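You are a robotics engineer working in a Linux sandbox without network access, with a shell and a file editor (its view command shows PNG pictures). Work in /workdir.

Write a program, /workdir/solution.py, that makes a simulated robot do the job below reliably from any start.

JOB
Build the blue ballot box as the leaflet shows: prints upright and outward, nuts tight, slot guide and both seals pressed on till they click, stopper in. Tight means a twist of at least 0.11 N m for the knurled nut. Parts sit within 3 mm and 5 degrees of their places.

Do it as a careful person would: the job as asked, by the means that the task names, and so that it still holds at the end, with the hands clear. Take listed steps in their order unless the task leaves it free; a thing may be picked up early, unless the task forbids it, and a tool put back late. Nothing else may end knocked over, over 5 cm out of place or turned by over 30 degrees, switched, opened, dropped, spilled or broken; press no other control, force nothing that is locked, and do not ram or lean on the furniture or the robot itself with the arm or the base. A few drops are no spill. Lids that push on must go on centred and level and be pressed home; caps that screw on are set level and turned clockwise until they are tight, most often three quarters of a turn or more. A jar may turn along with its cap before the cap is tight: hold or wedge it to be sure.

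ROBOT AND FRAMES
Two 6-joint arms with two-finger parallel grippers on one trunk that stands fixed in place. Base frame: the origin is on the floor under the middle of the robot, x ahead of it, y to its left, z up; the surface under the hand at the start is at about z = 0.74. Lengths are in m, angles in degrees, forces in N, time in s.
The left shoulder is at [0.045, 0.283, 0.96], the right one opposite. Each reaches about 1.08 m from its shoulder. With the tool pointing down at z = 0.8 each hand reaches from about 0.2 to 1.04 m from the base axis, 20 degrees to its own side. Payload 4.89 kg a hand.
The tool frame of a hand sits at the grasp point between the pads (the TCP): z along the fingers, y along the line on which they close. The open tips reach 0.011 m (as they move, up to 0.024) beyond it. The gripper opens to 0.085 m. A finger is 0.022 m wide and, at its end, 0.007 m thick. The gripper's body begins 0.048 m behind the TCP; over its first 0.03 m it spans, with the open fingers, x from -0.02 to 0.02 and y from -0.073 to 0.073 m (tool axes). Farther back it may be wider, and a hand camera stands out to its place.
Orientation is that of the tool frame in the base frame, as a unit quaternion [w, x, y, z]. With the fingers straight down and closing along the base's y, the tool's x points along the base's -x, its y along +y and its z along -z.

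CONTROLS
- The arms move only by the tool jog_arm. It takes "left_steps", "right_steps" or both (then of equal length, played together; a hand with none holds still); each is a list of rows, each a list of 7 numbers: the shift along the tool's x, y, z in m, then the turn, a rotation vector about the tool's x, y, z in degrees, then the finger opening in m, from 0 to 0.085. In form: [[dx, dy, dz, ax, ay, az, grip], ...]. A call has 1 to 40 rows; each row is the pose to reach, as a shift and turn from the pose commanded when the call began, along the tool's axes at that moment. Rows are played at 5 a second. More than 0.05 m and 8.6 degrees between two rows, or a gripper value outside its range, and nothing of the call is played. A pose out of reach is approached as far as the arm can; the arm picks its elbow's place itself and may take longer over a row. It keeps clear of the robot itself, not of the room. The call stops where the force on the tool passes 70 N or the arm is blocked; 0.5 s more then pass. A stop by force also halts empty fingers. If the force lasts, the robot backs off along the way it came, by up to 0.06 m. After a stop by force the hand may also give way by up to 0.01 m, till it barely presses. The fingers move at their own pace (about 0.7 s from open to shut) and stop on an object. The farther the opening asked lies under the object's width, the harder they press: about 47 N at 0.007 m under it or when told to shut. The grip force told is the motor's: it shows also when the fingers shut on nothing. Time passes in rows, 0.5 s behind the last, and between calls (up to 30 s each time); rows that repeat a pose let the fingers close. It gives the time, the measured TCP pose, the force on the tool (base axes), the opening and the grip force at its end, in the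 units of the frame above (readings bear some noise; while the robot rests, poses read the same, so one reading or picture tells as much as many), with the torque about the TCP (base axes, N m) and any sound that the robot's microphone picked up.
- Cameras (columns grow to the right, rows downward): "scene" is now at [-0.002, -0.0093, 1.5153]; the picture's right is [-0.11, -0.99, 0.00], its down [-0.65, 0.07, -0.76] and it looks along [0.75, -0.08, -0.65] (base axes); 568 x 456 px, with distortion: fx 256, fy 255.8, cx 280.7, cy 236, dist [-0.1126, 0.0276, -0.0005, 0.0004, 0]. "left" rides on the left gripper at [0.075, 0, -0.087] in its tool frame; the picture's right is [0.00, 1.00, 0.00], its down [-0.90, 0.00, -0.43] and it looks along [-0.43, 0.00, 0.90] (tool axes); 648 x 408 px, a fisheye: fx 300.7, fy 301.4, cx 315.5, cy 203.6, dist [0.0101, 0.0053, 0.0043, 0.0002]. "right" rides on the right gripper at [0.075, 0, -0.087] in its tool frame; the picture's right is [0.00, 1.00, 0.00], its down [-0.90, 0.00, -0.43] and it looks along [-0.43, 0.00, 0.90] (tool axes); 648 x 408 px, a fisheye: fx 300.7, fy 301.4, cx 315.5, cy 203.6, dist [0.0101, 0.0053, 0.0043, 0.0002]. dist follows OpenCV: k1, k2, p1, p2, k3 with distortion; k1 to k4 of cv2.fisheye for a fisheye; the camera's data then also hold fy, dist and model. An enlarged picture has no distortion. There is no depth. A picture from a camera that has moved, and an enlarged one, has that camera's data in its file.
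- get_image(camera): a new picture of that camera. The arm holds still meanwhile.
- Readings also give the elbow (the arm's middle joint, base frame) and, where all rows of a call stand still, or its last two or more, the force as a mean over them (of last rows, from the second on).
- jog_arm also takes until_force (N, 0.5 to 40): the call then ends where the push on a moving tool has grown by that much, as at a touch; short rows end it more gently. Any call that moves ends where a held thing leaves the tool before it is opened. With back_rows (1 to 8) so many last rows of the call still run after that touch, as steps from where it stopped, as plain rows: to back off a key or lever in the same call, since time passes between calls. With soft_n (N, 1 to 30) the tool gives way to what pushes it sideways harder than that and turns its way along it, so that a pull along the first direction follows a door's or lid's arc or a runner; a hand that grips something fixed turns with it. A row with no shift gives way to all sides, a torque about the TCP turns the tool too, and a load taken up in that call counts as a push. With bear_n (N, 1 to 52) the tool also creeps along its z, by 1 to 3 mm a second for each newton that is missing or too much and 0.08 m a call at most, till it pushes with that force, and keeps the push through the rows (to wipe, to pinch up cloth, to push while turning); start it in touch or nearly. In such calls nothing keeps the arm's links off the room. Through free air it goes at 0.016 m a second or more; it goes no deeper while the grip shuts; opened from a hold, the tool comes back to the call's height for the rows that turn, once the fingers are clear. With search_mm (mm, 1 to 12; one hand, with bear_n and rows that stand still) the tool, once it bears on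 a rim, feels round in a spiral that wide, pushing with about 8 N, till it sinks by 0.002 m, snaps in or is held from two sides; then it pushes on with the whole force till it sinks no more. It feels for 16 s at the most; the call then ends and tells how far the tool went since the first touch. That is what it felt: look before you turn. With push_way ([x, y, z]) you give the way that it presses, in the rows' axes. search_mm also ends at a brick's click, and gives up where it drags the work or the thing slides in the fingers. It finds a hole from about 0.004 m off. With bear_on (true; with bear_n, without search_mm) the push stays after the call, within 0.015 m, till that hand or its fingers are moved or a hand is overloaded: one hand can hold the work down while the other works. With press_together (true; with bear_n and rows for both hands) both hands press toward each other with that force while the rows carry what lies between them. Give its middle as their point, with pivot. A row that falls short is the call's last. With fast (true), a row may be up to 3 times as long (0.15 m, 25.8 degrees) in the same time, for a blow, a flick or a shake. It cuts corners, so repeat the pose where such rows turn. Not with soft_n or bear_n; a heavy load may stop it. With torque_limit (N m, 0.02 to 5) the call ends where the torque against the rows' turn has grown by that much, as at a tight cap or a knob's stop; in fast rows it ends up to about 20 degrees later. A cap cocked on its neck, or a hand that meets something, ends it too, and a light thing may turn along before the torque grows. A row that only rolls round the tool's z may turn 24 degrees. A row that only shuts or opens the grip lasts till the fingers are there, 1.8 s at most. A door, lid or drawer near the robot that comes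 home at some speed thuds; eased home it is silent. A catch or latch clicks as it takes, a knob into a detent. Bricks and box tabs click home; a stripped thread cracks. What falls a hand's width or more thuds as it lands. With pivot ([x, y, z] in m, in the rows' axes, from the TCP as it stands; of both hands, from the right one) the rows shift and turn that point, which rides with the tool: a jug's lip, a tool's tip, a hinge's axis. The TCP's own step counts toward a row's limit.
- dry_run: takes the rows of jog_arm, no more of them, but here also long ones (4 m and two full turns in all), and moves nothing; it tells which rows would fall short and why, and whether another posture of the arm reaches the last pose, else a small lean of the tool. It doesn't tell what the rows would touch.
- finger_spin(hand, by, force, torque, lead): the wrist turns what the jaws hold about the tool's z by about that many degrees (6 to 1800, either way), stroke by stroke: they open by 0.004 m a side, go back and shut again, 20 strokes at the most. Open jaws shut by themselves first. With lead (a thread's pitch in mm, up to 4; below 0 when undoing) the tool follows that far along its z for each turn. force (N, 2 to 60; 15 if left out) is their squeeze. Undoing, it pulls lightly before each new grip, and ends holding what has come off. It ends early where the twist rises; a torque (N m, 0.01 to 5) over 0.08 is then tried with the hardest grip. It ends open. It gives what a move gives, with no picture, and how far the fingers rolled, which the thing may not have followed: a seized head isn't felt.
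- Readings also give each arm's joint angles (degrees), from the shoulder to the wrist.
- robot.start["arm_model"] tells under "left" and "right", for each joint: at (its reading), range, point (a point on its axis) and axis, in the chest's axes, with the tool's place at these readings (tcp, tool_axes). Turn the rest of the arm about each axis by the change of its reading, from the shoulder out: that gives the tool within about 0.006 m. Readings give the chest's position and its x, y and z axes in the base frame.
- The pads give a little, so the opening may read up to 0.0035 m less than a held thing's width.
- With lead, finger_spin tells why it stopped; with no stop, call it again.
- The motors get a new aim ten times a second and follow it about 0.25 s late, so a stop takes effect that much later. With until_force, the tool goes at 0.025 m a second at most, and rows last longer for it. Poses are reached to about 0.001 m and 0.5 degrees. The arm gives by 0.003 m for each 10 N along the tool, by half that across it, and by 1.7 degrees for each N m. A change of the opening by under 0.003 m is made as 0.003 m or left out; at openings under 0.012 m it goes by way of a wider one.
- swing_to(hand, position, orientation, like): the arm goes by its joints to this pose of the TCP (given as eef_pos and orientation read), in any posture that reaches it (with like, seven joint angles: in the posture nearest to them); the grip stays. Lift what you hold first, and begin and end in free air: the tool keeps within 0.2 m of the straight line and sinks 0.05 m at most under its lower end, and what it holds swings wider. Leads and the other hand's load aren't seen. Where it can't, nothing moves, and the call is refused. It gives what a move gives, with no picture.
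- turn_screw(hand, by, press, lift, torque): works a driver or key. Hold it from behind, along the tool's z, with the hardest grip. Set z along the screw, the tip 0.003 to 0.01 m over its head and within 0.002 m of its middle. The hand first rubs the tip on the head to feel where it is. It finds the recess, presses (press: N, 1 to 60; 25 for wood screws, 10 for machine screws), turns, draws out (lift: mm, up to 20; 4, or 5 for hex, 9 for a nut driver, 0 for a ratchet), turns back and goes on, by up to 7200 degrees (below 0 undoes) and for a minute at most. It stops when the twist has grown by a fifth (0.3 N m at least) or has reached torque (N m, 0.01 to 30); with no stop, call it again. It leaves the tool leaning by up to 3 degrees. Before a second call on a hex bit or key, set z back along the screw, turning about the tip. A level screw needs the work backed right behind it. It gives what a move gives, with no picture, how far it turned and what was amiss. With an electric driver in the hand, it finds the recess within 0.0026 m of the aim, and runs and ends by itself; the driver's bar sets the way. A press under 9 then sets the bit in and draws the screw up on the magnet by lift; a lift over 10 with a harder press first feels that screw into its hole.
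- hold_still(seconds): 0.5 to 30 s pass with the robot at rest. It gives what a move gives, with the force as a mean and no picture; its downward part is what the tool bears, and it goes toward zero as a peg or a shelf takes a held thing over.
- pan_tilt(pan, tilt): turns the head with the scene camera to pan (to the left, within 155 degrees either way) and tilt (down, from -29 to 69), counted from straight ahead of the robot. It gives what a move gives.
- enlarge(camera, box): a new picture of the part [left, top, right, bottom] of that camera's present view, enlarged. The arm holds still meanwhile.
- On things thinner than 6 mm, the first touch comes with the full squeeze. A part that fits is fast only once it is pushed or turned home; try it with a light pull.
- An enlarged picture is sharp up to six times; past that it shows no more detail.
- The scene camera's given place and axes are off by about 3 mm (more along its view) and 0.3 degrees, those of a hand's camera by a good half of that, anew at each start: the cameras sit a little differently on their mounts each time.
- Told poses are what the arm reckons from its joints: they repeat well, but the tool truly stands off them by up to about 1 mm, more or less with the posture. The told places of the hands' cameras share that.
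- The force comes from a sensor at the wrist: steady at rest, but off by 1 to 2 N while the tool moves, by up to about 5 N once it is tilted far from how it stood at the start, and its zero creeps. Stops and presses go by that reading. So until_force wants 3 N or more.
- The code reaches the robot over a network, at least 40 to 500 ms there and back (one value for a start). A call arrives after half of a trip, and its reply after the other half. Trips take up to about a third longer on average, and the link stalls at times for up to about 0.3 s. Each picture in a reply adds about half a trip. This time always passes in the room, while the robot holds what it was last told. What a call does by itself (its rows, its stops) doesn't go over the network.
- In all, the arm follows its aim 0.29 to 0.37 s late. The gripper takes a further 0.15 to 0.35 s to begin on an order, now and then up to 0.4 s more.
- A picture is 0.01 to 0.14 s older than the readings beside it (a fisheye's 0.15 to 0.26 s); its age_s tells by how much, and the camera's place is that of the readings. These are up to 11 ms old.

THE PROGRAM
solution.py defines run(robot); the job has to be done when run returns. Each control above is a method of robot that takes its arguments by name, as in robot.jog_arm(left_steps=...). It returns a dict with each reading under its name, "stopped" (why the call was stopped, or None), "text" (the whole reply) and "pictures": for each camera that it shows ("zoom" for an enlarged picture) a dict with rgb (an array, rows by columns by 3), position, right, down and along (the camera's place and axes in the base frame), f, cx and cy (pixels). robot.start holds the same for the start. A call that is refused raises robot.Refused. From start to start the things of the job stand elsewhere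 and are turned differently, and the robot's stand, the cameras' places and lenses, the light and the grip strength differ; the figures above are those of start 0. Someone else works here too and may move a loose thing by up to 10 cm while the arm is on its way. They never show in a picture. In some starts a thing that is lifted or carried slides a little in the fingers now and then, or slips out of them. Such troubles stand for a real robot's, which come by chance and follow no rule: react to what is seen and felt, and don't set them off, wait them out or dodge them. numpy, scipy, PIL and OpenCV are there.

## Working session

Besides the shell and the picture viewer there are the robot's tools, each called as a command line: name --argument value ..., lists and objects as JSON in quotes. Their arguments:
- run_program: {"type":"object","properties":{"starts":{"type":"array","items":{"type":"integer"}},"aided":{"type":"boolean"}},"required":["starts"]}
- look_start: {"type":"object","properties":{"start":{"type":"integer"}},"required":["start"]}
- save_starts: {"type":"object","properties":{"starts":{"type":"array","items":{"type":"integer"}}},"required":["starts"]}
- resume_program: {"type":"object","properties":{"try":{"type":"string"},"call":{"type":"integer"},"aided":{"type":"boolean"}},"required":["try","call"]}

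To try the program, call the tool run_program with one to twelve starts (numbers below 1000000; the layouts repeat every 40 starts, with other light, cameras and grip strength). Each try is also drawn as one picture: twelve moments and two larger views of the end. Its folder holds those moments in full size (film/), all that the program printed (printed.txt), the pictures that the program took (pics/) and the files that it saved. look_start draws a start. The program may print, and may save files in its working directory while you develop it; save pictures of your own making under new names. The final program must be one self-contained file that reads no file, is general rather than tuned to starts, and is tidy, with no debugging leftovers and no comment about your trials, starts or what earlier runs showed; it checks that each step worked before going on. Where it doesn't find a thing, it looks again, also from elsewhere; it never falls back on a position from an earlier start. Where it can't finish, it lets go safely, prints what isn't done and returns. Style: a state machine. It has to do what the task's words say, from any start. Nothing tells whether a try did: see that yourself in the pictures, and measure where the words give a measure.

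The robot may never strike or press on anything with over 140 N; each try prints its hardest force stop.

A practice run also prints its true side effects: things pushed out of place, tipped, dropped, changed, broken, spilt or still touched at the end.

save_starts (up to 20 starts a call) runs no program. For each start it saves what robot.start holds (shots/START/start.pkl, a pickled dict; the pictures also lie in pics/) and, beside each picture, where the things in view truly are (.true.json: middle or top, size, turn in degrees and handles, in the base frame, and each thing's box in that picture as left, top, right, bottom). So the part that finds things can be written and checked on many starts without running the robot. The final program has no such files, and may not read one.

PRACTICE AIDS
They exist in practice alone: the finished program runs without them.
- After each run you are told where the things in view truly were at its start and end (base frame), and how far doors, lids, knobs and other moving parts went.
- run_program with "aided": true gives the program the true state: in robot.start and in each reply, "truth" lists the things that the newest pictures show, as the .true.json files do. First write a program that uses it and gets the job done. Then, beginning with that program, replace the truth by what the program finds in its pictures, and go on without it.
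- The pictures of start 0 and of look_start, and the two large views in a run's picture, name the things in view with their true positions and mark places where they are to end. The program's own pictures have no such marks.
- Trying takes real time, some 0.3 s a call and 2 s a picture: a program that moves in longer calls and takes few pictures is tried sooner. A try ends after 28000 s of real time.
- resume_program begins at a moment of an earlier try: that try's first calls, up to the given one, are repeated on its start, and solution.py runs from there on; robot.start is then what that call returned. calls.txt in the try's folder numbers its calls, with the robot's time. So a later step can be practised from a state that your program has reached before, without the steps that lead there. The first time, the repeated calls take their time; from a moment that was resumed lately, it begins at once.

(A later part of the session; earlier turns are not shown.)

```bash
cd /workdir; cat dev/p7_plan.py dev/p9_job.py
```

```text
# ---------------------------------------------------------------- planning

def way_strain(arm, way, tool, width, obstacles):
    """How awkward it is to carry a part along that way and let go at its end; tool is the hand's pose on it."""
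    poses = [pose @ tool for pose in way]
    return arm.strain(poses[:-1] + approach(poses[-1]), width + 8 * MM, obstacles) if way else 0.0


def best_grip(arm, thing, grips, ways, here, there):
    """The easiest grip that takes the thing from among the boxes here along one of the ways among those there."""
    best, choice, easiest_way = np.inf, None, 0.0
    for grip in sorted(grips, key=lambda grip: grip.cost):
        if grip.cost + easiest_way >= best:
            break
        T = thing.pose @ grip.pose
        taking = grip.cost + arm.strain(lifting(thing.kind, T), grip.width + SPARE, here)
        if taking + easiest_way < best:
            costs = [way_strain(arm, way, grip.pose, grip.width, there) for way in ways]
            if taking + min(costs) < best:
                best, choice, easiest_way = taking + min(costs), (grip, ways[np.argmin(costs)]), 0.8 * min(costs)
    return choice


def can_take(arm, thing, obstacles):
    return any(arm.strain(lifting(thing.kind, thing.pose @ grip.pose), grip.width + SPARE, obstacles) < np.inf
               for grip in GRIPS[thing.kind])


def sliding(start, goal, step=0.01):
    """Poses along the table from start to goal."""
    shift, turn = (goal - start)[:3, 3], wrap(yaw_of(goal) - yaw_of(start))
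    count = int(max(norm(shift) / step, abs(turn) * 0.002 / step)) + 1
    return [at(*shift * s) @ start @ rz(turn * s) for s in np.arange(1, count + 1) / count]


def swept(shape, start, goal):
    return np.vstack([shape.boxes(T) for T in sliding(start, goal, 0.015)])


def slides(pose, distance, turn, step):
    """Poses round this one within that distance and turn, each with its cost, the nearest first."""
    line = step * np.arange(-int(distance / step), int(distance / step) + 1)
    moves = [(np.hypot(x, y) + 0.002 * abs(a), x, y, a) for x in line for y in line for a in range(-turn, turn + 1, 5)
             if np.hypot(x, y) <= distance]
    return ((cost, at(x, y) @ pose @ rz(a)) for cost, x, y, a in sorted(moves))


def can_slide(bench, thing, goal, fixtures):
    """Whether the thing stays on the table and keeps off the fixtures on its way to the goal."""
    margin = min(8 * MM, clearance(thing.boxes(), fixtures) - MM)
    return (apply(goal, thing.shape.corners)[:, 0].min() > bench.edge + 0.01
            and clearance(swept(thing.shape, thing.pose, goal), fixtures) > margin)


def sliding_grip(bench, arm, thing, goal, cleared=()):
    """The grip by which to slide a thing to the goal, on its leading side if the hand can; None if there is none."""
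    heading = unit(apply(inv(thing.pose), goal[:3, 3])[:2])
    grips = [grip._replace(cost=grip.cost + 1 - unit(grip.pose[:2, 3]) @ heading) for grip in GRIPS[thing.kind]]
    here, there = bench.boxes(*cleared), bench.boxes(*cleared, *bench.with_riders(thing))
    choice = best_grip(arm, thing, grips, [sliding(thing.pose, goal, 0.015)], here, there)
    return choice and choice[0]


def can_build(arm, seats, pose, margin):
    """Whether the arm, pointing down, can work at every rod and side of a base that stands there."""
    if any(arm.slack(pose @ site(x, y, 200) @ DOWN) < margin for x, y in CORNERS):
        return False
    for seat in seats:
        if seat.kind in PANELS:
            tools = [seat.way(T)[0] @ taking_over(seat.kind).pose for T in all_round(seat.symmetry, pose @ seat.pose)]
            if not any(arm.slack(T) > margin and abs(arm.twist(T)) < 172 - 600 * margin for T in tools):
                return False
    return True


def small_parts(bench):
    return [thing for kind in ("nut", "seal", "guide", "stopper") for thing in bench.loose(kind)]


def base_place(bench, arm, seats):
    """Where to build: where the base stands, or else the place in reach that is easiest to slide it to."""
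    base = bench.one("base")
    hemmed_in = [thing for thing in small_parts(bench) if not can_take(arm, thing, bench.boxes(thing))]
    lasting = bench.boxes(base, bench.one("top"), *bench.all("post"), *small_parts(bench))

    def leaves_room(pose):
        return all(can_take(arm, thing, np.vstack([lasting, FINISHED.boxes(pose)])) for thing in hemmed_in
                   if clearance(BASE.boxes(pose), thing.boxes()) < 0.05)

    if can_build(arm, seats, base.pose, 8 * MM) and leaves_room(base.pose):
        return base.pose
    small = [thing for thing in small_parts(bench) if thing not in hemmed_in]
    fixtures = bench.boxes(base, *small)
    best, choice = np.inf, None
    for cost, pose in slides(base.pose, 0.24, 45, 0.012):
        if cost >= best:
            break
        if can_build(arm, seats, pose, 14 * MM) and can_slide(bench, base, pose, fixtures) and leaves_room(pose):
            path = swept(BASE, base.pose, pose)
            cost += 0.03 * sum(clearance(path, thing.boxes()) < 8 * MM for thing in small)
            if cost < best and sliding_grip(bench, arm, base, pose, small):
                best, choice = cost, pose
    if choice is None:
        raise Trouble("there is no room for the base within reach")
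    return choice


def rack_place(bench, arm):
    """Where the rack has to stand for its panels to be in reach, with as small a move as will do."""
    rack = bench.one("rack")
    family = bench.with_riders(rack)
    fixtures = bench.boxes(*family, *small_parts(bench))

    def in_reach(pose, panel, margin):
        ways = (lifting(panel.kind, pose @ inv(rack.pose) @ panel.pose @ grip.pose) for grip in GRIPS[panel.kind])
        return any(min(map(arm.slack, way)) > margin and arm.strain(way, SPARE, fixtures) < np.inf for way in ways)

    if all(in_reach(rack.pose, panel, 7 * MM) for panel in family[1:]):
        return rack.pose
    for margin in (16 * MM, 9 * MM):
        for _, pose in slides(rack.pose, 0.035, 20, 0.007):
            if all(in_reach(pose, panel, margin) for panel in family[:0:-1]) and can_slide(bench, rack, pose, fixtures):
                return pose
    raise Trouble("the panels are out of reach")


def in_the_way(bench, arm, goal):
    """A small part that lies where the base has to go, or that the finished box would shut in."""
    base = bench.one("base")
    path, box = swept(BASE, base.pose, goal), FINISHED.boxes(goal)
    for thing in small_parts(bench):
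        blocks = goal is not base.pose and clearance(path, thing.boxes()) < 8 * MM
        shut_in = not can_take(arm, thing, np.vstack([bench.boxes(thing, base), box]))
        if (blocks or shut_in) and can_take(arm, thing, bench.boxes(thing)):
            return thing
    return None


def free_places(bench, arm, thing, avoid=(), count=4):
    """Upright poses for the thing on free spots of the table, the nearest first."""
    others = bench.boxes(thing)
    turns = range(0, 360, 90 if lean_of(thing.pose) > 45 else 360)
    spots = [(x, y) for x in np.arange(bench.edge + 0.05, bench.edge + 0.4, 0.025) for y in np.arange(-0.72, 0.3, 0.025)]
    places = []
    for spot in sorted(spots, key=lambda spot: norm(spot - thing.pose[:2, 3])):
        for turn in turns if arm.slack(at(*spot, TABLE + 0.1) @ DOWN) > 0.03 else ():
            pose = at(*spot, TABLE) @ rz(yaw_of(thing.pose) + turn)
            boxes = thing.shape.boxes(pose)
            if ((boxes[:, 0] - extents(boxes)[:, 0]).min() > bench.edge + 0.02
                    and clearance(boxes, others) > 0.03 and clearance(boxes, avoid) >= 0.05):
                places.append(pose)
        if len(places) >= count * len(turns):
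            break
    if not places:
        raise Trouble(f"there is no free spot for the {thing.kind}")
    return places


# ---------------------------------------------------------------- the job

State = enum.Enum("State", "SURVEY MAKE_ROOM POSTS PANELS RACK TOP NUTS SEALS GUIDE STOPPER CHECK RECOVER GIVE_UP END")
FITTING = {State.POSTS: (["post"], State.PANELS), State.PANELS: (PANELS, State.TOP), State.TOP: (["top"], State.NUTS),
           State.NUTS: (["nut"], State.SEALS), State.SEALS: (["seal"], State.GUIDE),
           State.GUIDE: (["guide"], State.STOPPER), State.STOPPER: (["stopper"], State.CHECK)}
PATIENCE = 8


class Job:
    """The state machine: each state does one piece of work and gives the next state."""

    def __init__(self, robot):
        self.robot = robot
        self.builder = Builder(robot)
        self.bench = self.builder.bench
        self.seats = box_seats()
        self.state = self.interrupted = State.SURVEY
        self.trouble, self.setbacks = None, 0

    def run(self):
        while self.state is not State.END:
            self.state = self.step()

    def step(self):
        handlers = {State.SURVEY: self.survey, State.MAKE_ROOM: self.make_room, State.RACK: self.draw_rack,
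                    State.CHECK: self.check, State.RECOVER: self.recover, State.GIVE_UP: self.give_up}
        try:
            return handlers.get(self.state, self.fit_next)()
        except (Trouble, self.robot.Refused) as trouble:
            print(f"{self.state.name}: {trouble}")
            if self.state is not State.RECOVER:
                self.interrupted = self.state
            self.trouble, self.setbacks = trouble, self.setbacks + 1
            return State.RECOVER if self.setbacks < PATIENCE else State.GIVE_UP

    def survey(self):
        views = self.builder.scan(SPOTS)
        self.bench.edge = table_edge(views)
        self.bench.survey(views)
        for kind in ("base", "top", "rack"):
            if not self.bench.all(kind):
                self.builder.search(kind)
        return State.MAKE_ROOM

    def make_room(self):
        """Clears small parts away and slides the base to where the right hand reaches all of it."""
        arm, base = self.builder.right, self.bench.one("base")
        goal = base_place(self.bench, arm, self.seats)
        avoid = np.vstack([swept(BASE, base.pose, goal), FINISHED.boxes(goal)])
        if arm.load:
            self.builder.put_away(arm, avoid)
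        elif thing := in_the_way(self.bench, arm, goal):
            self.builder.put_aside(thing, avoid)
        elif goal is not base.pose:
            self.builder.slide(arm, base, goal)
        else:
            self.setbacks = 0
            return State.POSTS
        return State.MAKE_ROOM

    def draw_rack(self):
        """Draws the rack a little nearer, by an empty slot, where its other panels are out of reach."""
        rack = self.bench.one("rack")
        goal = rack_place(self.bench, self.builder.left)
        if goal is not rack.pose:
            self.builder.slide(self.builder.left, rack, goal)
        return State.PANELS

    def fit_next(self):
        kinds, following = FITTING[self.state]
        seat = next((seat for seat in self.seats if seat.kind in kinds and not seat.done), None)
        if not seat:
            return following
        if not seat.part:
            self.builder.right.heard.clear()
            self.builder.fit(seat)
        if seat.kind == "nut":
            self.builder.screw_down(seat)
        elif seat.kind in ("seal", "guide", "stopper"):
            self.builder.press_home(seat)
        seat.done, self.setbacks = True, 0
        return State.RACK if self.state is State.PANELS else self.state

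    def check(self):
        """Takes a last look at the finished box, and takes the hands away."""
        arm = self.builder.right
        self.builder.look_over(self.bench.one("top"))
        for seat in self.seats:
            if seat.kind in ("seal", "stopper"):
                self.builder.confirm(arm, seat.part)
        self.builder.park(arm)
        self.builder.park(self.builder.left)
        print("The ballot box is built.")
        return State.END

    def recover(self):
        """Draws the hands back, and finds again what was missed."""
        missed = getattr(self.trouble, "missed", None)
        right, left = self.builder.right, self.builder.left
        for arm in sorted((left, right), key=lambda arm: bool(arm.load)):
            self.builder.draw_back(arm)
            if arm is left and not left.load:
                self.builder.park(left)
        if right.load and right.load.kind not in PANELS and (right.load is missed or right.load.kind == "top"):
            self.builder.put_away(right, FINISHED.boxes(self.bench.one("base").pose), blind=right.load is missed)
        if missed in self.bench.things and missed not in (right.load, left.load):
            self.builder.find_again(missed)
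        for seat in self.seats:
            if seat.part and seat.part not in self.bench.things:
                seat.part, seat.done = None, False
        return State.POSTS if self.interrupted is State.CHECK else self.interrupted

    def give_up(self):
        """Sets down what the hands hold, takes them away and tells what is left to do."""
        for arm in (self.builder.right, self.builder.left):
            for action in (self.builder.draw_back, self.builder.put_away, self.builder.park):
                try:
                    action(arm)
                except (Trouble, self.robot.Refused) as trouble:
                    print(trouble)
        left = collections.Counter(seat.kind for seat in self.seats if not seat.done)
        print("Not done:", ", ".join(f"{count} x {kind}" for kind, count in left.items()) or "the last check")
        return State.END


def run(robot):
    Job(robot).run()
```

```bash
cd /workdir; cat dev/p8_skills.py
```

```text
# ---------------------------------------------------------------- looking

SPOTS = [(0.72, 0.22), (0.93, 0.22), (0.93, 0.04), (0.72, 0.04),
         (0.72, -0.62), (0.93, -0.62), (0.93, -0.38), (0.72, -0.38), (0.72, -0.15), (0.93, -0.15)]
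HELD = np.array([1.2 * MM, 0.4 * MM, 1.2 * MM, 0.4, 1.3, 0.4])
IN_PLANE = np.array([1, 0, 1, 0, 1, 0])
PADS = at(z=0.014)


def fit_near(view, shape, pose, spreads, screens):
    """The shape's pose within these spreads, or None; the farther off a pose is, the better it has to fit."""
    best, best_share = refine([view], shape, pose, spreads[0], screens, 4.0)
    for spread, enough, lead in zip(spreads, (0.95, 0.85, 0.6), (0.02, 0.08, 0.08)):
        if best_share < enough:
            seen, share = locate([view], shape, pose, spread, screens)
            if share > best_share + lead:
                best, best_share = seen, share
    return best if best_share > 0.48 else None


class Crew:
    """Both arms at the bench: moving about and looking at things."""

    def __init__(self, robot):
        self.robot = robot
        self.right, self.left = Arm(robot, "right"), Arm(robot, "left")
        self.bench = Bench()

    def other(self, arm):
        return self.left if arm is self.right else self.right

    def obstacles(self, arm, *without, berth=BERTH):
        other = self.other(arm)
        return np.vstack([self.bench.boxes(arm.load, other.load, *without), other.space(other.pose, berth)])

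    def go(self, arm, goal):
        stops = arm.route(goal, self.obstacles(arm)) or arm.route(goal, self.obstacles(arm, berth=0.0))
        if not stops:
            raise Trouble(f"the {arm.name} hand has no free way")
        arm.travel(stops)

    def park(self, arm):
        goal = at(0.45, 0.5 * arm.side, 1.05) @ DOWN
        if apart(arm.pose, goal) > 0.01:
            self.go(arm, goal)

    def view(self, arm, points):
        view, other = arm.view(points), self.other(arm)
        view.screens.append((hand_shape(other.gap), other.pose))
        return view

    def scan(self, spots, yaw=0.0):
        """A view of the table round each of these spots."""
        views = []
        for x, y in spots:
            arm, point = self.left if y > 0 else self.right, np.array([x, y, TABLE])
            self.park(self.other(arm))
            self.go(arm, arm.within_reach(arm.sighting(point, 0.42, yaw * arm.side, 60 * (x - 0.8))))
            if arm.trust < 0.85 and arm.gap > WIDE - 3 * MM:
                arm.calibrate()
            views.append(self.view(arm, point + np.array([(0.15 * i, 0.17 * j, 0) for i, j in SIGNS])))
        return views

    def search(self, kind):
        """Looks for a missing thing: where it was last, then all over, then all over from the side."""
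        rounds = [(SPOTS, 0), ([(x - 0.04, y - 0.06) for x, y in SPOTS], -35)]
        if kind in self.bench.last_seen:
            rounds = [([self.bench.last_seen[kind]], yaw) for yaw in (0, -35)] + rounds
        for spots, yaw in rounds:
            if self.bench.loose(kind) and kind not in self.bench.last_seen:
                break
            self.bench.survey(self.scan(spots, yaw))
        self.bench.last_seen.pop(kind, None)
        if not self.bench.loose(kind):
            raise Trouble(f"no {kind} is to be seen")

    def find_again(self, thing):
        """Finds a thing that wasn't at its place: fallen back, moved along with its carrier, or elsewhere."""
        if thing.haunts:
            thing.pose, thing.carrier = thing.haunts.pop()
            return
        root = self.bench.root(thing)
        if len(self.bench.with_riders(root)) > 1:
            if self.bench.find_moved(root, self.scan([root.pose[:2, 3]])[0]) or self.bench.with_riders(thing)[1:]:
                return
        if thing.kind not in PANELS:
            self.bench.forget(thing)
            self.search(thing.kind)

    def measure(self, arm, thing):
        """The thing's pose in a new picture; None if it isn't about where it was."""
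        view = self.view(arm, apply(thing.pose, thing.shape.corners))
        return fit_near(view, thing.shape, thing.pose, [thing.spread(), thing.spread(4)], self.bench.screens(thing))

    def update(self, arm, thing):
        """Measures a thing anew, and makes sure that the plan for it still holds."""
        before, pose = thing.pose, self.measure(arm, thing)
        if pose is None:
            raise Trouble(f"the {thing.kind} isn't where it was", thing)
        self.bench.move(thing, levelled(pose, before[2, 3]) if thing.kind in ("base", "top", "rack") else pose)
        if apart(before, pose) > 8 * MM:
            raise Trouble(f"the {thing.kind} has been moved")

    def look_over(self, thing):
        """Measures the base or the plate on it from above, with the right hand empty."""
        arm = self.right
        self.go(arm, arm.within_reach(arm.sighting(thing.pose[:3, 3] * [1, 1, 0] + UP * (TABLE + 0.12), 0.26, 10, 0)))
        self.update(arm, thing)

    def measure_load(self, arm, view, free=1.0):
        """Finds how the load lies in the fingers; free weights the ways in which it may have shifted."""
        thing, pads = arm.load, arm.pose @ PADS
        slip = IN_PLANE + [0, 0, 0, 2 * (thing.kind == "top"), 0, 0]
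        spreads = [HELD * np.maximum(free * (1 + scale * slip), 0.01) for scale in (0, 2, 6)]
        seen = fit_near(view, thing.shape.moved(inv(PADS) @ arm.hold), pads, spreads, self.bench.screens(thing))
        if seen is None:
            raise Trouble(f"the {thing.kind} can't be made out in the fingers", thing)
        arm.hold = inv(arm.pose) @ seen @ inv(PADS) @ arm.hold
        thing.pose = arm.pose @ arm.hold

    def own_look(self, arm):
        """Measures the load with its hand's camera, which sees a panel only edge on."""
        view = self.view(arm, apply(arm.load.pose, arm.load.shape.corners))
        self.measure_load(arm, view, 1 - IN_PLANE if arm.load.kind in PANELS else 1.0)

    def side_look(self, drop):
        """Measures the right hand's panel against the base with the left camera, from clear of its way down."""
        left, right, base = self.left, self.right, self.bench.one("base")
        panel = right.load
        obstacles = np.vstack([self.obstacles(left), right.space(at(z=-drop) @ right.pose)])
        poses = [left.sighting(panel.pose[:3, 3], distance, yaw, 45) for distance in (0.33, 0.4) for yaw in range(-110, 1, 10)]
        costs = [left.strain([T], left.gap, obstacles) - 30 * clearance(left.links(T), obstacles)
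                 - 3 * abs(T[:3, 2] @ panel.pose[:3, 1]) for T in poses]
        if np.isinf(min(costs)):
            raise Trouble("the left hand can't get a look at the panel")
        self.go(left, poses[np.argmin(costs)])
        view = self.view(left, np.vstack([apply(thing.pose, thing.shape.corners) for thing in (panel, base)]))
        frame = [base] + self.bench.all("post")
        seen = fit_near(view, joined(frame), base.pose, [RESTING * [0.5, 0.5, 1.7, 0.7, 0.7, 0.15]], self.bench.screens(*frame))
        if seen is not None:
            view.camera = base.pose @ inv(seen) @ view.camera
        self.measure_load(right, view, IN_PLANE)

    def rod_shift(self, arm, seat):
        """How far the seat's rod stands from where the plate puts it."""
        base = self.bench.one("base")
        shaft = Shape([rod(seat.corner, FLOOR + POST_HIGH + PLATE)])
        view = self.view(arm, apply(base.pose, shaft.corners))
        seen = fit_near(view, shaft, base.pose, [[0.7 * MM, 0.7 * MM, 0.2 * MM, 0.01, 0.01, 0.01]], self.bench.screens(base))
        return np.eye(4) if seen is None else at(*(seen - base.pose)[:2, 3])

    def confirm(self, arm, thing):
        """Sees that a part sits in its place, looking a second time from farther off if need be."""
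        pose = self.measure(arm, thing)
        if pose is None:
            self.go(arm, arm.within_reach(arm.sighting(apply(thing.pose, thing.shape.corners).mean(0), 0.28, 20, 15)))
            pose = self.measure(arm, thing)
        if pose is None or apart(pose, thing.pose) > 3 * MM or lean_of(pose) > 4:
            raise Trouble(f"the {thing.kind} doesn't sit in its place", thing)
        return pose


def print_faces(view, panel):
    """Whether the print, with its red tick in the upper half, is on the side that the view shows."""
    x, z = np.meshgrid(np.arange(-30, 31) * MM, np.arange(5, 105) * MM)
    red = sample(np.float32(tinted(view, "red")[0]), view.project(apply(panel.pose, np.dstack([x, 0 * x, z])))) > 0.5
    if red.sum() > 40 and z[red].mean() < PANEL_HIGH / 2 * MM:
        raise Trouble("a printed panel stands on its head")
    return red.sum() > 40


# ---------------------------------------------------------------- handling

PROBES = [(0, 0), (1.2, 0), (-1.2, 0), (0, 1.3), (0, -1.3), (1.2, 1.3), (-1.2, -1.3), (1.2, -1.3), (-1.2, 1.3)]
HANDOVER = site(660, 50, 920, -90)
NUT_PITCH, STROKE, TIGHT = 0.8 * MM, 320, 0.16


class Builder(Crew):
    """The hands' skills; each raises Trouble where it finds that it didn't work."""

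    def take(self, arm, thing, grip):
        arm.grip = grip.width + SPARE
        self.go(arm, thing.pose @ grip.pose @ at(z=-STAND_OFF))
        self.update(arm, thing)
        self.close_on(arm, thing, grip)

    def close_on(self, arm, thing, grip):
        T = thing.pose @ grip.pose
        near = T @ at(z=-0.025)
        arm.play(arm.line(arm.aim, near, 0.015) + arm.line(near, T, 0.005) + [T], until_force=6)
        if apart(arm.pose, T) > 4 * MM:
            raise Trouble(f"the fingers met something on the way to the {thing.kind}", thing)
        arm.fingers(0.0)
        if not arm.grips(grip.width):
            raise Trouble(f"the fingers missed the {thing.kind}", thing)
        thing.width = grip.width
        arm.hold = inv(arm.pose) @ thing.pose
        arm.hold[1, 3] = inv(grip.pose)[1, 3]

    def pick(self, arm, things, ways):
        """Lifts the first of the things that the hand can carry along one of the ways; gives that way."""
        for thing in things:
            obstacles = self.obstacles(arm, thing)
            choice = best_grip(arm, thing, GRIPS[thing.kind], ways, obstacles, obstacles)
            if choice:
                self.take(arm, thing, choice[0])
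                arm.load, thing.carrier, thing.haunts = thing, None, [(thing.pose, thing.carrier)]
                arm.shift(at(z=LIFTS[thing.kind]) @ arm.aim, 0.01)
                return choice[1]
        raise Trouble(f"the {arm.name} hand can't get at the {things[0].kind}")

    def let_go(self, arm, spare=8 * MM):
        arm.load = None
        arm.fingers(min(WIDE, max(13 * MM, arm.gap + spare)))
        arm.shift(arm.within_reach(arm.aim @ at(z=-STAND_OFF)))

    def slide(self, arm, thing, goal):
        """Pinches a thing that carries others and slides it along the table."""
        self.park(self.other(arm))
        grip = sliding_grip(self.bench, arm, thing, goal)
        if not grip:
            raise Trouble(f"the {arm.name} hand can't get at the {thing.kind}")
        self.take(arm, thing, grip)
        arm.play([T @ inv(arm.hold) for T in sliding(thing.pose, goal, 0.005)], until_force=25)
        self.bench.move(thing, levelled(arm.pose @ arm.hold, TABLE))
        self.let_go(arm)
        self.update(arm, thing)
        if apart(thing.pose, goal) > 0.012:
            raise Trouble(f"the {thing.kind} didn't slide all the way")

    def set_down(self, arm, pose, blind=False):
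        """Lowers the load to that pose; blind, it is lowered by feel alone and the fingers open wider."""
        thing = arm.load
        self.go(arm, at(z=0.025) @ pose @ inv(arm.hold))
        if not blind:
            self.own_look(arm)
            arm.shift(at(z=6 * MM) @ pose @ inv(arm.hold))
        arm.sink(np.arange(1, 33 if blind else 11) * MM, 4)
        self.let_go(arm, 0.025 if blind else 8 * MM)
        thing.pose, thing.haunts = pose, []

    def put_aside(self, thing, avoid=()):
        """Stands a thing upright on a free spot of the table."""
        ways = [[at(z=0.02) @ T, T] for T in free_places(self.bench, self.right, thing, avoid)]
        self.set_down(self.right, self.pick(self.right, [thing], ways)[-1])

    def put_away(self, arm, avoid=(), blind=False):
        """Sets whatever the hand holds on a free spot of the table; the plate goes back where it lay."""
        if thing := arm.load:
            pose = thing.haunts[0][0] if thing.kind == "top" else free_places(self.bench, arm, thing, avoid)[0]
            self.set_down(arm, pose, blind)

    def draw_back(self, arm):
        """Frees an empty hand along its fingers, and raises a full one."""
        if arm.load and arm.pose[2, 3] < 0.99:
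            arm.shift(arm.within_reach(at(z=min(0.13, 1.0 - arm.pose[2, 3])) @ arm.aim), 0.01)
        elif not arm.load and clearance(arm.body(arm.pose, arm.gap), self.bench.boxes()) < 0.03:
            self.let_go(arm)

    def pass_panel(self, kind):
        """The left hand draws a panel from the rack, and the right takes it over by its top edge."""
        left, right = self.left, self.right
        if not left.load:
            self.pick(left, self.bench.loose(kind), [[]])
        self.go(right, right.sighting(apply(HANDOVER, [0, 0, 0.055]), 0.22, 15, 45))
        panel, grip = left.load, taking_over(kind)
        self.go(left, HANDOVER @ inv(left.hold))
        face = self.view(right, apply(panel.pose, panel.shape.corners))
        self.measure_load(left, face)
        facing_away = kind == "printed" and not print_faces(face, panel)
        if angle_between(panel.pose, HANDOVER) > 2:
            self.go(left, HANDOVER @ inv(left.hold))
        right.grip = 0.02
        self.go(right, panel.pose @ grip.pose @ at(z=-0.04))
        self.measure_load(left, self.view(right, apply(panel.pose, panel.shape.corners)), 2 * (1 - IN_PLANE))
        self.close_on(right, panel, grip)
        right.load, right.hold = panel, right.hold @ rz(180 * facing_away)
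        self.let_go(left)
        self.go(left, at(0.6, 0.35, 1.05) @ pointing(-90, 40))

    def align(self, arm, seat):
        """Brings the load over its seat and measures both; gives the pose in which it will sit."""
        host, top = self.bench.one(seat.host), self.bench.one("top")
        poses = seat.poses(self.bench)
        costs = [way_strain(arm, seat.way(T), inv(arm.hold), arm.load.width, self.obstacles(arm)) for T in poses]
        local = inv(host.pose) @ poses[np.argmin(costs)]

        def over():
            return at(z=seat.hover) @ host.pose @ local @ inv(arm.hold)

        arm.load.haunts[1:] = [(seat.way(host.pose @ local)[1], None)]
        self.go(arm, over())
        if arm.load is not top:
            self.update(arm, top if top.fitted else host)
        for _ in range(3):
            if apart(over(), arm.pose) > 3 * MM or angle_between(over(), arm.pose) > 1.5:
                arm.shift(over())
            self.own_look(arm)
            if seat.kind in PANELS:
                self.side_look(seat.hover)
            if apart(over(), arm.pose) < 4 * MM and angle_between(over(), arm.pose) < 2:
                break
        return (np.eye(4) if seat.corner is None else self.rod_shift(arm, seat)) @ host.pose @ local

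    def settle(self, arm, pose):
        """Moves the load's foot to that pose, making up for how the arm misses its aim."""
        aim = pose @ inv(arm.hold)
        for _ in range(5):
            arm.play(arm.line(arm.aim, aim, 0.005) + [aim])
            miss = (pose - arm.load.pose)[:3, 3]
            if norm(miss[:2]) < 0.55 * MM:
                break
            aim = at(*0.7 * miss) @ aim

    def insert(self, arm, seat, pose):
        """Feels the load into its opening, trying round the aim where it catches, and lowers it till it rests."""
        def height():
            return (arm.load.pose - pose)[2, 3]

        for x, y in PROBES:
            self.settle(arm, pose @ site(x, y, 3) @ at(z=seat.entry))
            arm.sink(np.arange(1, 11) * 0.8 * MM, seat.push)
            if height() < seat.entry - 2.6 * MM:
                break
            arm.shift(at(z=4 * MM) @ arm.aim)
        else:
            raise Trouble(f"the {seat.kind} doesn't find its opening")
        for more in (2, 8, 16):
            near = max(MM, height() - seat.rest - 3 * MM)
            arm.sink([*np.arange(5 * MM, near, 5 * MM), *(near + np.arange(7) * MM)], seat.push + more)
            if height() < seat.rest + min(4 * MM, 0.3 * (seat.entry - seat.rest)):
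                return
        raise Trouble(f"the {seat.kind} sticks on its way down")

    def fetch(self, seat):
        """Gets a part for that seat into the right hand."""
        arm = self.right
        if not self.bench.loose(seat.kind):
            self.search(seat.kind)
        if seat.kind in PANELS:
            return self.pass_panel(seat.kind)
        self.park(self.left)
        if seat.kind == "top":
            self.look_over(self.bench.one("base"))
        things = sorted(self.bench.loose(seat.kind), key=lambda thing: norm(thing.pose[:3, 3] - arm.shoulder))
        if lean_of(things[0].pose) > 45:
            self.put_aside(things[0], FINISHED.boxes(self.bench.one("base").pose))
        self.pick(arm, things, [seat.way(T) for T in seat.poses(self.bench)])

    def fit(self, seat):
        """Sets a part in its seat, unless one has dropped into it, and sees that it sits there."""
        arm = self.right
        thing = next((each for each in self.bench.loose(seat.kind) if seat.holds(self.bench, each)), None)
        if arm.load or not thing:
            if not arm.load:
                self.fetch(seat)
            thing, pose = arm.load, self.align(arm, seat)
            self.insert(arm, seat, pose)
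            arm.load, thing.pose, thing.haunts = None, at(z=seat.rest) @ pose, []
            self.let_go(arm)
        seen = self.confirm(arm, thing)
        if seat.kind in ("top", "guide", "nut"):
            thing.pose = levelled(seen, thing.pose[2, 3])
        thing.carrier, thing.fitted, thing.haunts, seat.part = self.bench.one(seat.host), True, [], thing

    def screw_down(self, seat):
        """Runs the nut down its rod in long strokes, then tries that it is tight."""
        arm, nut = self.right, seat.part
        plate = seat.poses(self.bench)[0][2, 3]

        def round_nut(back=0.0):
            return arm.tool((nut.pose @ GRIPS["nut"][0].pose)[:3, 3] + back * UP, -UP, arm.twist(arm.aim))

        arm.grip = 0.028
        self.go(arm, round_nut(0.035))
        arm.play(arm.line(arm.aim, round_nut(), 0.005), until_force=6)
        stopped = False
        for _ in range(16):
            arm.grip = 0.028
            arm.roll(arm.twist(arm.aim) - STROKE / 2)
            pose = self.measure(arm, nut)
            if pose is None:
                raise Trouble("the nut isn't between the fingers", nut)
            nut.pose = levelled(pose, pose[2, 3])
            if stopped and nut.pose[2, 3] < plate + 1.5 * MM:
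                break
            if apart(arm.pose, round_nut()) > MM or lean_of(arm.aim @ DOWN) > 0.7:
                arm.shift(round_nut())
            arm.grip = 0.017
            stopped = arm.roll(STROKE, NUT_PITCH * STROKE / 360, torque_limit=TIGHT + 0.04)
        else:
            raise Trouble("the nut doesn't run down")
        arm.roll(90)
        reply = arm.read(self.robot.finger_spin(hand=arm.name, by=360, lead=NUT_PITCH / MM, torque=TIGHT))
        arm.aim = arm.pose
        self.let_go(arm)
        if "rose to the torque" not in reply["text"]:
            raise Trouble("the nut isn't tight")

    def press_home(self, seat):
        """Presses on the part's top with the fingertips, harder each time, till it clicks; the stopper has no catch."""
        arm, thing = self.right, seat.part
        arm.grip = 0.013 if thing.kind == "guide" else 0.0
        tips = [T @ at(z=thing.shape.high[2]) @ DOWN @ at(z=-finger_tip(arm.grip)) for T in all_round(seat.symmetry, thing.pose)]
        touch = min(tips, key=lambda T: abs(arm.twist(T) - arm.twist(arm.aim)) + 360 * (abs(arm.twist(T)) > 172))
        arm.fingers(arm.grip)
        self.go(arm, at(z=0.025) @ touch)
        arm.sink([*np.arange(5, 21, 5) * MM, *np.arange(21, 31) * MM], 4)
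        if apart(arm.pose, touch) > 4 * MM:
            raise Trouble(f"the fingertips missed the {thing.kind}", thing)
        for force in (24, 38, 52):
            if not arm.clicked():
                arm.play([arm.aim] * 10, bear_n=force)
                arm.aim = arm.pose
        arm.shift(at(z=0.05) @ touch)
        if not arm.clicked() and thing.kind != "stopper":
            raise Trouble(f"the {thing.kind} doesn't click")
        thing.pose = at(z=seat.poses(self.bench)[0][2, 3] - thing.pose[2, 3]) @ thing.pose
```

```bash
cd /workdir; cat dev/debug.py dev/drops.py dev/evalfall.py dev/dr.py dev/lv.py dev/build.sh
```

```text
# ---- development only
import pickle, time, zlib, base64, traceback
np.set_printoptions(precision=4, suppress=True, linewidth=200)
LOG, TRACE, SPY, T0 = [], [], [], time.time()
def note(*a): TRACE.append('%4d %6.1f ' % (SPY[0].n, SPY[0].clock) + ' '.join(map(str, a)))
def say(*a): note(*a); print(TRACE[-1], flush=True)
def show(T): return '%.4f %.4f %.4f yaw %.2f lean %.2f' % (*T[:3, 3], yaw_of(T), lean_of(T))
def diff(A, B): return '%s %s' % (np.round((A - B)[:3, 3] * 1000, 1), np.round(rotvec_of(A @ inv(B)), 1))
def name_of(shape): return next((k for k, s in SHAPES.items() if s is shape), 'other')
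class Spy:
    def __init__(s, robot): s.r, s.n, s.Refused, s.start, s.texts, s.clock = robot, 0, robot.Refused, robot.start, [], 0.0
    def __getattr__(s, name):
        def call(**k):
            r = getattr(s.r, name)(**k); s.n += 1; s.last = r; s.clock = r.get('clock', s.clock)
            s.texts.append('%d %s %s\n%s\n' % (s.n, name, {a: (len(b), np.round(b[-1], 4).tolist()) if a.endswith('steps') else b for a, b in k.items()}, r['text']))
            odd = [l for l in r['text'].splitlines() if l.startswith(('heard', 'stopped'))]
            h = 'left' if 'left_steps' in k else 'right'
            if odd: note('     !', h, '; '.join(o.replace('stopped in ', '').replace('the force on the tool changed by as much as was asked', 'touch').split(';')[0] for o in odd)[:110], np.round(r[h + '_contact_force'], 1), 'z %.4f' % r[h + '_eef_pos'][2], 'gap', r[h + '_finger_gap'])
            return r
        return call
_view = Arm.view
def _logged(self, points, *a, **k):
    v = _view(self, points, *a, **k); v.index = len(LOG)
    LOG.append(dict(n=SPY[0].n, hand=self.name, tool=self.pose.copy(), gap=self.gap, camera=v.camera.copy(), fix=self.mount_error.copy(), fits=[],
                    f=v.f, cx=v.centre[0], cy=v.centre[1], jpg=cv2.imencode('.png', v.rgb.astype(np.uint8))[1]))
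    return v
Arm.view = _logged
_fit_near = fit_near
def fit_near(view, shape, pose, spreads, screens):
    shares = []
    global locate
    _locate = locate
    def locate(*a, **k):
        r = _locate(*a, **k); shares.append(r); return r
    try: seen = _fit_near(view, shape, pose, spreads, screens)
    finally: locate = _locate
    LOG[view.index]['fits'].append(dict(solids=[s.points for s in shape.solids], sharp=[s.sharp for s in shape.solids], lines=shape.lines, prior=pose, spreads=spreads, fits=shares, seen=seen, camera=view.camera.copy(),
                                        screens=[(name_of(s), T) for s, T in screens]))
    note('   see v%d' % view.index, name_of(shape), [round(s, 2) for _, s in shares], diff(seen, pose) if seen is not None else 'NONE')
    return seen
def traced(cls, name, before=None, after=None):
    f = getattr(cls, name)
    def g(s, *a, **k):
        if before: note(' ', name, before(s, *a, **k))
        r = f(s, *a, **k)
        if after: note(' ', name, '->', after(s, r, *a, **k))
        return r
    setattr(cls, name, g)
traced(Builder, 'take', lambda s, arm, t, g: '%s %s at %s tilt %d' % (arm.name, t.kind, show(t.pose), lean_of(t.pose @ g.pose @ DOWN)), lambda s, r, arm, t, g: 'gap %.4f' % arm.gap)
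traced(Builder, 'slide', lambda s, arm, t, goal: '%s %s' % (t.kind, diff(goal, t.pose)), lambda s, r, arm, t, goal: diff(t.pose, goal))
traced(Builder, 'set_down', lambda s, arm, pose, *a: show(pose))
traced(Builder, 'settle', None, lambda s, r, arm, pose: diff(arm.load.pose, pose))
traced(Builder, 'insert', None, lambda s, r, arm, seat, pose: diff(arm.load.pose, pose) + ' f %s' % arm.force)
traced(Builder, 'screw_down', None, lambda s, r, seat: show(seat.part.pose))
traced(Builder, 'press_home', lambda s, seat: s.right.heard, lambda s, r, seat: s.right.heard)
traced(Crew, 'search', lambda s, kind: kind)
traced(Crew, 'find_again', lambda s, t: t.kind)
traced(Arm, 'calibrate', None, lambda s, r: '%s %.2f %s' % (s.name, s.trust, diff(s.mount_error, np.eye(4))))
traced(Bench, 'survey', None, lambda s, r, views: 'edge %.3f missing %s\n' % (s.edge, s.missing()) + '\n'.join('      %s %s' % (t.kind, show(t.pose)) for t in s.things))
def checkpoint(job, spy):
    b = job.bench; T = b.things; ix = lambda t: T.index(t) if t in T else None
    S = dict(n=spy.n, bench=dict(b.__dict__, things=None), things=[dict(t.__dict__, shape=None, carrier=ix(t.carrier), haunts=[(p, ix(c)) for p, c in t.haunts]) for t in T],
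             arms=[dict(a.__dict__, robot=None, load=ix(a.load), lens=dict(a.lens, rgb=np.zeros(a.lens['rgb'].shape, np.uint8))) for a in (job.builder.right, job.builder.left)],
             seats=[dict(s.__dict__, part=ix(s.part)) for s in job.seats], state=job.state.name, interrupted=job.interrupted.name,
             trouble=(str(job.trouble), ix(getattr(job.trouble, 'missed', None))))
    return zlib.compress(pickle.dumps(S))
def restore(job, blob, spy):
    S = pickle.loads(zlib.decompress(base64.b64decode(blob))); b = job.bench; b.__dict__.update(S['bench'], things=[]); spy.n = S['n']
    th = lambda i: None if i is None else b.things[i]
    for d in S['things']:
        t = b.add(d['kind'], d['pose']); t.__dict__.update(d, shape=t.shape)
    for t in b.things: t.carrier, t.haunts = th(t.carrier), [(p, th(c)) for p, c in t.haunts]
    for a, d in zip((job.builder.right, job.builder.left), S['arms']): a.__dict__.update(d, robot=spy, load=th(d['load']))
    for s, d in zip(job.seats, S['seats']): s.__dict__.update({k: v for k, v in d.items() if k in ('done', 'strokes')}, part=th(d['part']))
    job.state, job.interrupted, job.trouble = State[S['state']], State[S['interrupted']], Trouble(S['trouble'][0], th(S['trouble'][1]))
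RESUME, STOP_AT = None, None
def run(robot):
    spy = Spy(robot); SPY[:] = [spy]; CP = {}
    if RESUME:
        class Stub: start = dict(robot.start, arm_model={h: dict(point=[[0, 0, 0]]) for h in ('left', 'right')}, pictures={h: dict(position=[0, 0, 0], right=[1, 0, 0], down=[0, 1, 0], along=[0, 0, 1]) for h in ('left', 'right')}, **{'chest position': [0, 0, 0]})
        for h in ('left', 'right'): Stub.start.update({h + '_orientation': [1, 0, 0, 0], h + '_eef_pos': [0, 0, 0], h + '_finger_gap': 0, h + '_contact_force': [0, 0, 0]})
        spy.start = Stub.start
    job = Job(spy)
    if RESUME: restore(job, RESUME, spy)
    try:
        last = None
        while job.state is not State.END and job.state.name != STOP_AT:
            CP[spy.n] = checkpoint(job, spy)
            note('==', job.state.name, 'wall %d cpu %d' % (time.time() - T0, time.process_time()))
            before = job.trouble
            job.state = job.step()
            if job.trouble is not before: note('TROUBLE', job.trouble, '|', ' < '.join(f.name for f in traceback.extract_tb(job.trouble.__traceback__)[::-1] if f.name != 'g'))
        CP[spy.n] = checkpoint(job, spy)
        say('end wall %d cpu %d' % (time.time() - T0, time.process_time()))
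    except Exception:
        traceback.print_exc(); note(traceback.format_exc())
    finally:
        pickle.dump(LOG, open('log.pkl', 'wb')); pickle.dump(CP, open('cp.pkl', 'wb'))
        open('trace.txt', 'w').write('\n'.join(TRACE) + '\n'); open('texts.txt', 'w').write('\n'.join(spy.texts))

# ---- development only: lets chosen parts fall on their way
import random
DROP = dict(want=lambda arm: False, rng=random.Random(1), armed=None)
_pick, _travel = Builder.pick, Arm.travel
def _armed_pick(s, arm, things, ways):
    way = _pick(s, arm, things, ways)
    DROP['armed'] = arm if DROP['want'](arm) else None
    return way
def _dropping_travel(s, stops):
    if DROP['armed'] is not s or not s.load: return _travel(s, stops)
    DROP['armed'] = None
    path, last = [], s.aim
    for stop in stops:
        if apart(last, stop) > MM or angle_between(last, stop) > 0.5: path += [s.within_reach(T) for T in s.line(last, stop)] + [stop]
        last = stop
    path = path + [last] * 2
    k = min(len(path) - 2, 17, DROP['rng'].choice([2, 3, 3, 4, 5, 7, 9, 11, 14]))
    rows = [[*map(float, T[:3, 3]), *map(float, rotvec_of(T)), float(s.grip if i < k else min(WIDE, s.gap + 0.012))] for i, T in enumerate(inv(s.aim) @ T for T in path[:k + 2])]
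    s.read(s.robot.jog_arm(**{s.name + '_steps': rows})); s.aim = s.pose
    note('DROPPED', s.load.kind, 'row', k, 'of', len(path), show(s.load.pose))
    if s.load.kind in PANELS or s.load.kind == 'top': s.play([s.aim] * 3)
    s.fingers(0.0); s.check_load()
Builder.pick, Arm.travel = _armed_pick, _dropping_travel
exec(open('/workdir/dev/dr.py').read())
import os
import time
prefix,kinds,part=sys.argv[1],sys.argv[2].split(','),int(sys.argv[3]) if len(sys.argv)>3 else -1
for i,d in enumerate(d for d in drops(prefix) if d['kind'] in kinds):
    if part>=0 and i%2!=part: continue
    t=d['true']; views=[view_of(log_of(d['run'])[k]) for k in d['views']]; t0=time.process_time()
    if not views: continue
    P,sh=d['bench'].find_fallen(d['kind'],views[:int(os.environ.get('NV',2))])
    c=apply(P,SHAPES[d['kind']].middle) if P is not None else np.zeros(3)
    old=any(norm(c-o)<0.01 for o in d['others'])
    print(d['run'][9:],d['kind'],'v',d['views'][0],'share %.2f'%sh,'lean %.0f'%(lean_of(P) if P is not None else -1),'true',(t['tilt'],np.round((c-t['centre'])*1000).astype(int).tolist()) if t else None,'OLD' if old else '', 'cpu %.0f'%(time.process_time()-t0),flush=True)
exec(open('/workdir/dev/lv.py').read())
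import glob
def bench_from(blob):
    S=pickle.loads(zlib.decompress(blob)); b=Bench(); b.__dict__.update(S['bench'],things=[]); th=lambda i: None if i is None else b.things[i]
    for d in S['things']: t=b.add(d['kind'],d['pose']); t.__dict__.update(d,shape=t.shape)
    for t in b.things: t.carrier,t.haunts=th(t.carrier),[]
    return b
def drops(prefix):
    for f in sorted(glob.glob('/workdir/runs/%s*/drops.pkl'%prefix)):
        run=f.split('/')[-2]; seen=[]
        for d in pickle.load(open(f,'rb')):
            b=bench_from(d['cp']); d['run']=run; d['bench']=b
            T=[t for t in d['truth'] if KINDS.get(t['name'])==d['kind']]
            known=[apply(t.pose,t.shape.corners).mean(0) for t in b.all(d['kind'])]+seen
            T=[t for t in T if all(norm(np.array(t['centre'])-c)>0.012 for c in known) and t['centre'][2]>0.7]
            d['true']=T[0] if T else None; d['others']=list(seen)
            if T: seen.append(np.array(T[0]['centre']))
            yield d
exec(open('/workdir/dev/layouts.py').read())
import functools
@functools.lru_cache(8)
def log_of(run): return load(run)
def case(run,i,k=0):
    e=log_of(run)[i]; f=e['fits'][k]; v=view_of(e); v.camera=f['camera']
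    shape=Shape([Solid(p,s) for p,s in zip(f['solids'],f.get('sharp',[True]*99))],f['lines']); screens=[(SHAPES[n],T) for n,T in f['screens']]
    return v,shape,f,screens
def overlay(v,shape,poses,screens,gain=1.4,size=None,crop=False):
    im=np.clip(v.rgb[...,::-1]*gain,0,255).astype(np.uint8); uvs=[]
    for T,col in zip(poses,[(0,255,0),(0,0,255),(255,255,0)]):
        if T is None: continue
        uv=v.project(apply(T,outline(v,shape,T,screens,6)[0])); uvs.append(uv)
        for u,w in uv: cv2.circle(im,(int(u*16),int(w*16)),16,col,-1,cv2.LINE_AA,4)
    if crop:
        a=np.vstack(uvs); o=np.maximum(a.min(0)-25,0).astype(int); h=(a.max(0)+25).astype(int); im=im[o[1]:h[1],o[0]:h[0]]
    if size: s=size/max(im.shape[:2]); im=cv2.resize(im,None,fx=s,fy=s,interpolation=cv2.INTER_AREA if s<1 else cv2.INTER_CUBIC)
    return im
def tile(ims,cols,name='/tmp/m.png',labels=None):
    h=max(i.shape[0] for i in ims); w=max(i.shape[1] for i in ims); rows=-(-len(ims)//cols); out=np.zeros((h*rows,w*cols,3),np.uint8)
    for k,im in enumerate(ims):
        y,x=h*(k//cols),w*(k%cols); out[y:y+im.shape[0],x:x+im.shape[1]]=im
        if labels: cv2.putText(out,labels[k],(x+4,y+18),0,0.6,(0,255,255),2)
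    cv2.imwrite(name,out)
def diff(A, B): return '%s %s' % (np.round((A - B)[:3, 3] * 1000, 1), np.round(rotvec_of(A @ inv(B)), 1))
if __name__=='__main__' and len(sys.argv)>1 and sys.argv[0].endswith('lv.py'):
    ims=[];lab=[]
    for a in sys.argv[1:]:
        run,i,*k=a.split(':'); e=log_of(run)[int(i)]
        if not e['fits'] or k==['r']: im=np.clip(view_of(e).rgb[...,::-1]*1.4,0,255).astype(np.uint8); ims.append(cv2.resize(im,(600,600*im.shape[0]//im.shape[1])))
        else:
            v,shape,f,scr=case(run,int(i),int(k[0]) if k else 0); ims.append(overlay(v,shape,[f['seen'],f['prior']],scr,size=600))
        lab.append(a[-12:])
    tile(ims,min(3,len(ims)),labels=lab)
import zlib
def job_at(run,call=None,robot=None):
    C=load(run,'cp.pkl'); n=max(k for k in C if call is None or k<=call); S=pickle.loads(zlib.decompress(C[n]))
    class R:
        start=start_of(int(run.split('start')[1])); Refused=ValueError
    job=Job(robot or R); b=job.bench; b.__dict__.update(S['bench'],things=[]); th=lambda i: None if i is None else b.things[i]
    for d in S['things']: t=b.add(d['kind'],d['pose']); t.__dict__.update(d,shape=t.shape)
    for t in b.things: t.carrier,t.haunts=th(t.carrier),[(p,th(c)) for p,c in t.haunts]
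    for a,d in zip((job.builder.right,job.builder.left),S['arms']): a.__dict__.update(d,robot=robot,load=th(d['load']))
    for s,d in zip(job.seats,S['seats']): s.__dict__.update(done=d['done'],part=th(d['part']))
    job.state=State[S['state']]; return job
def survey_views(run): return [view_of(e) for i,e in enumerate(log_of(run)[:12]) if i not in (0,5)]
#!/bin/sh
# usage: build.sh [extra files]
cd /workdir && cat dev/p[0-9]_*.py "$@" > solution.py && python3 -c "import ast;ast.parse(open('solution.py').read())"
```

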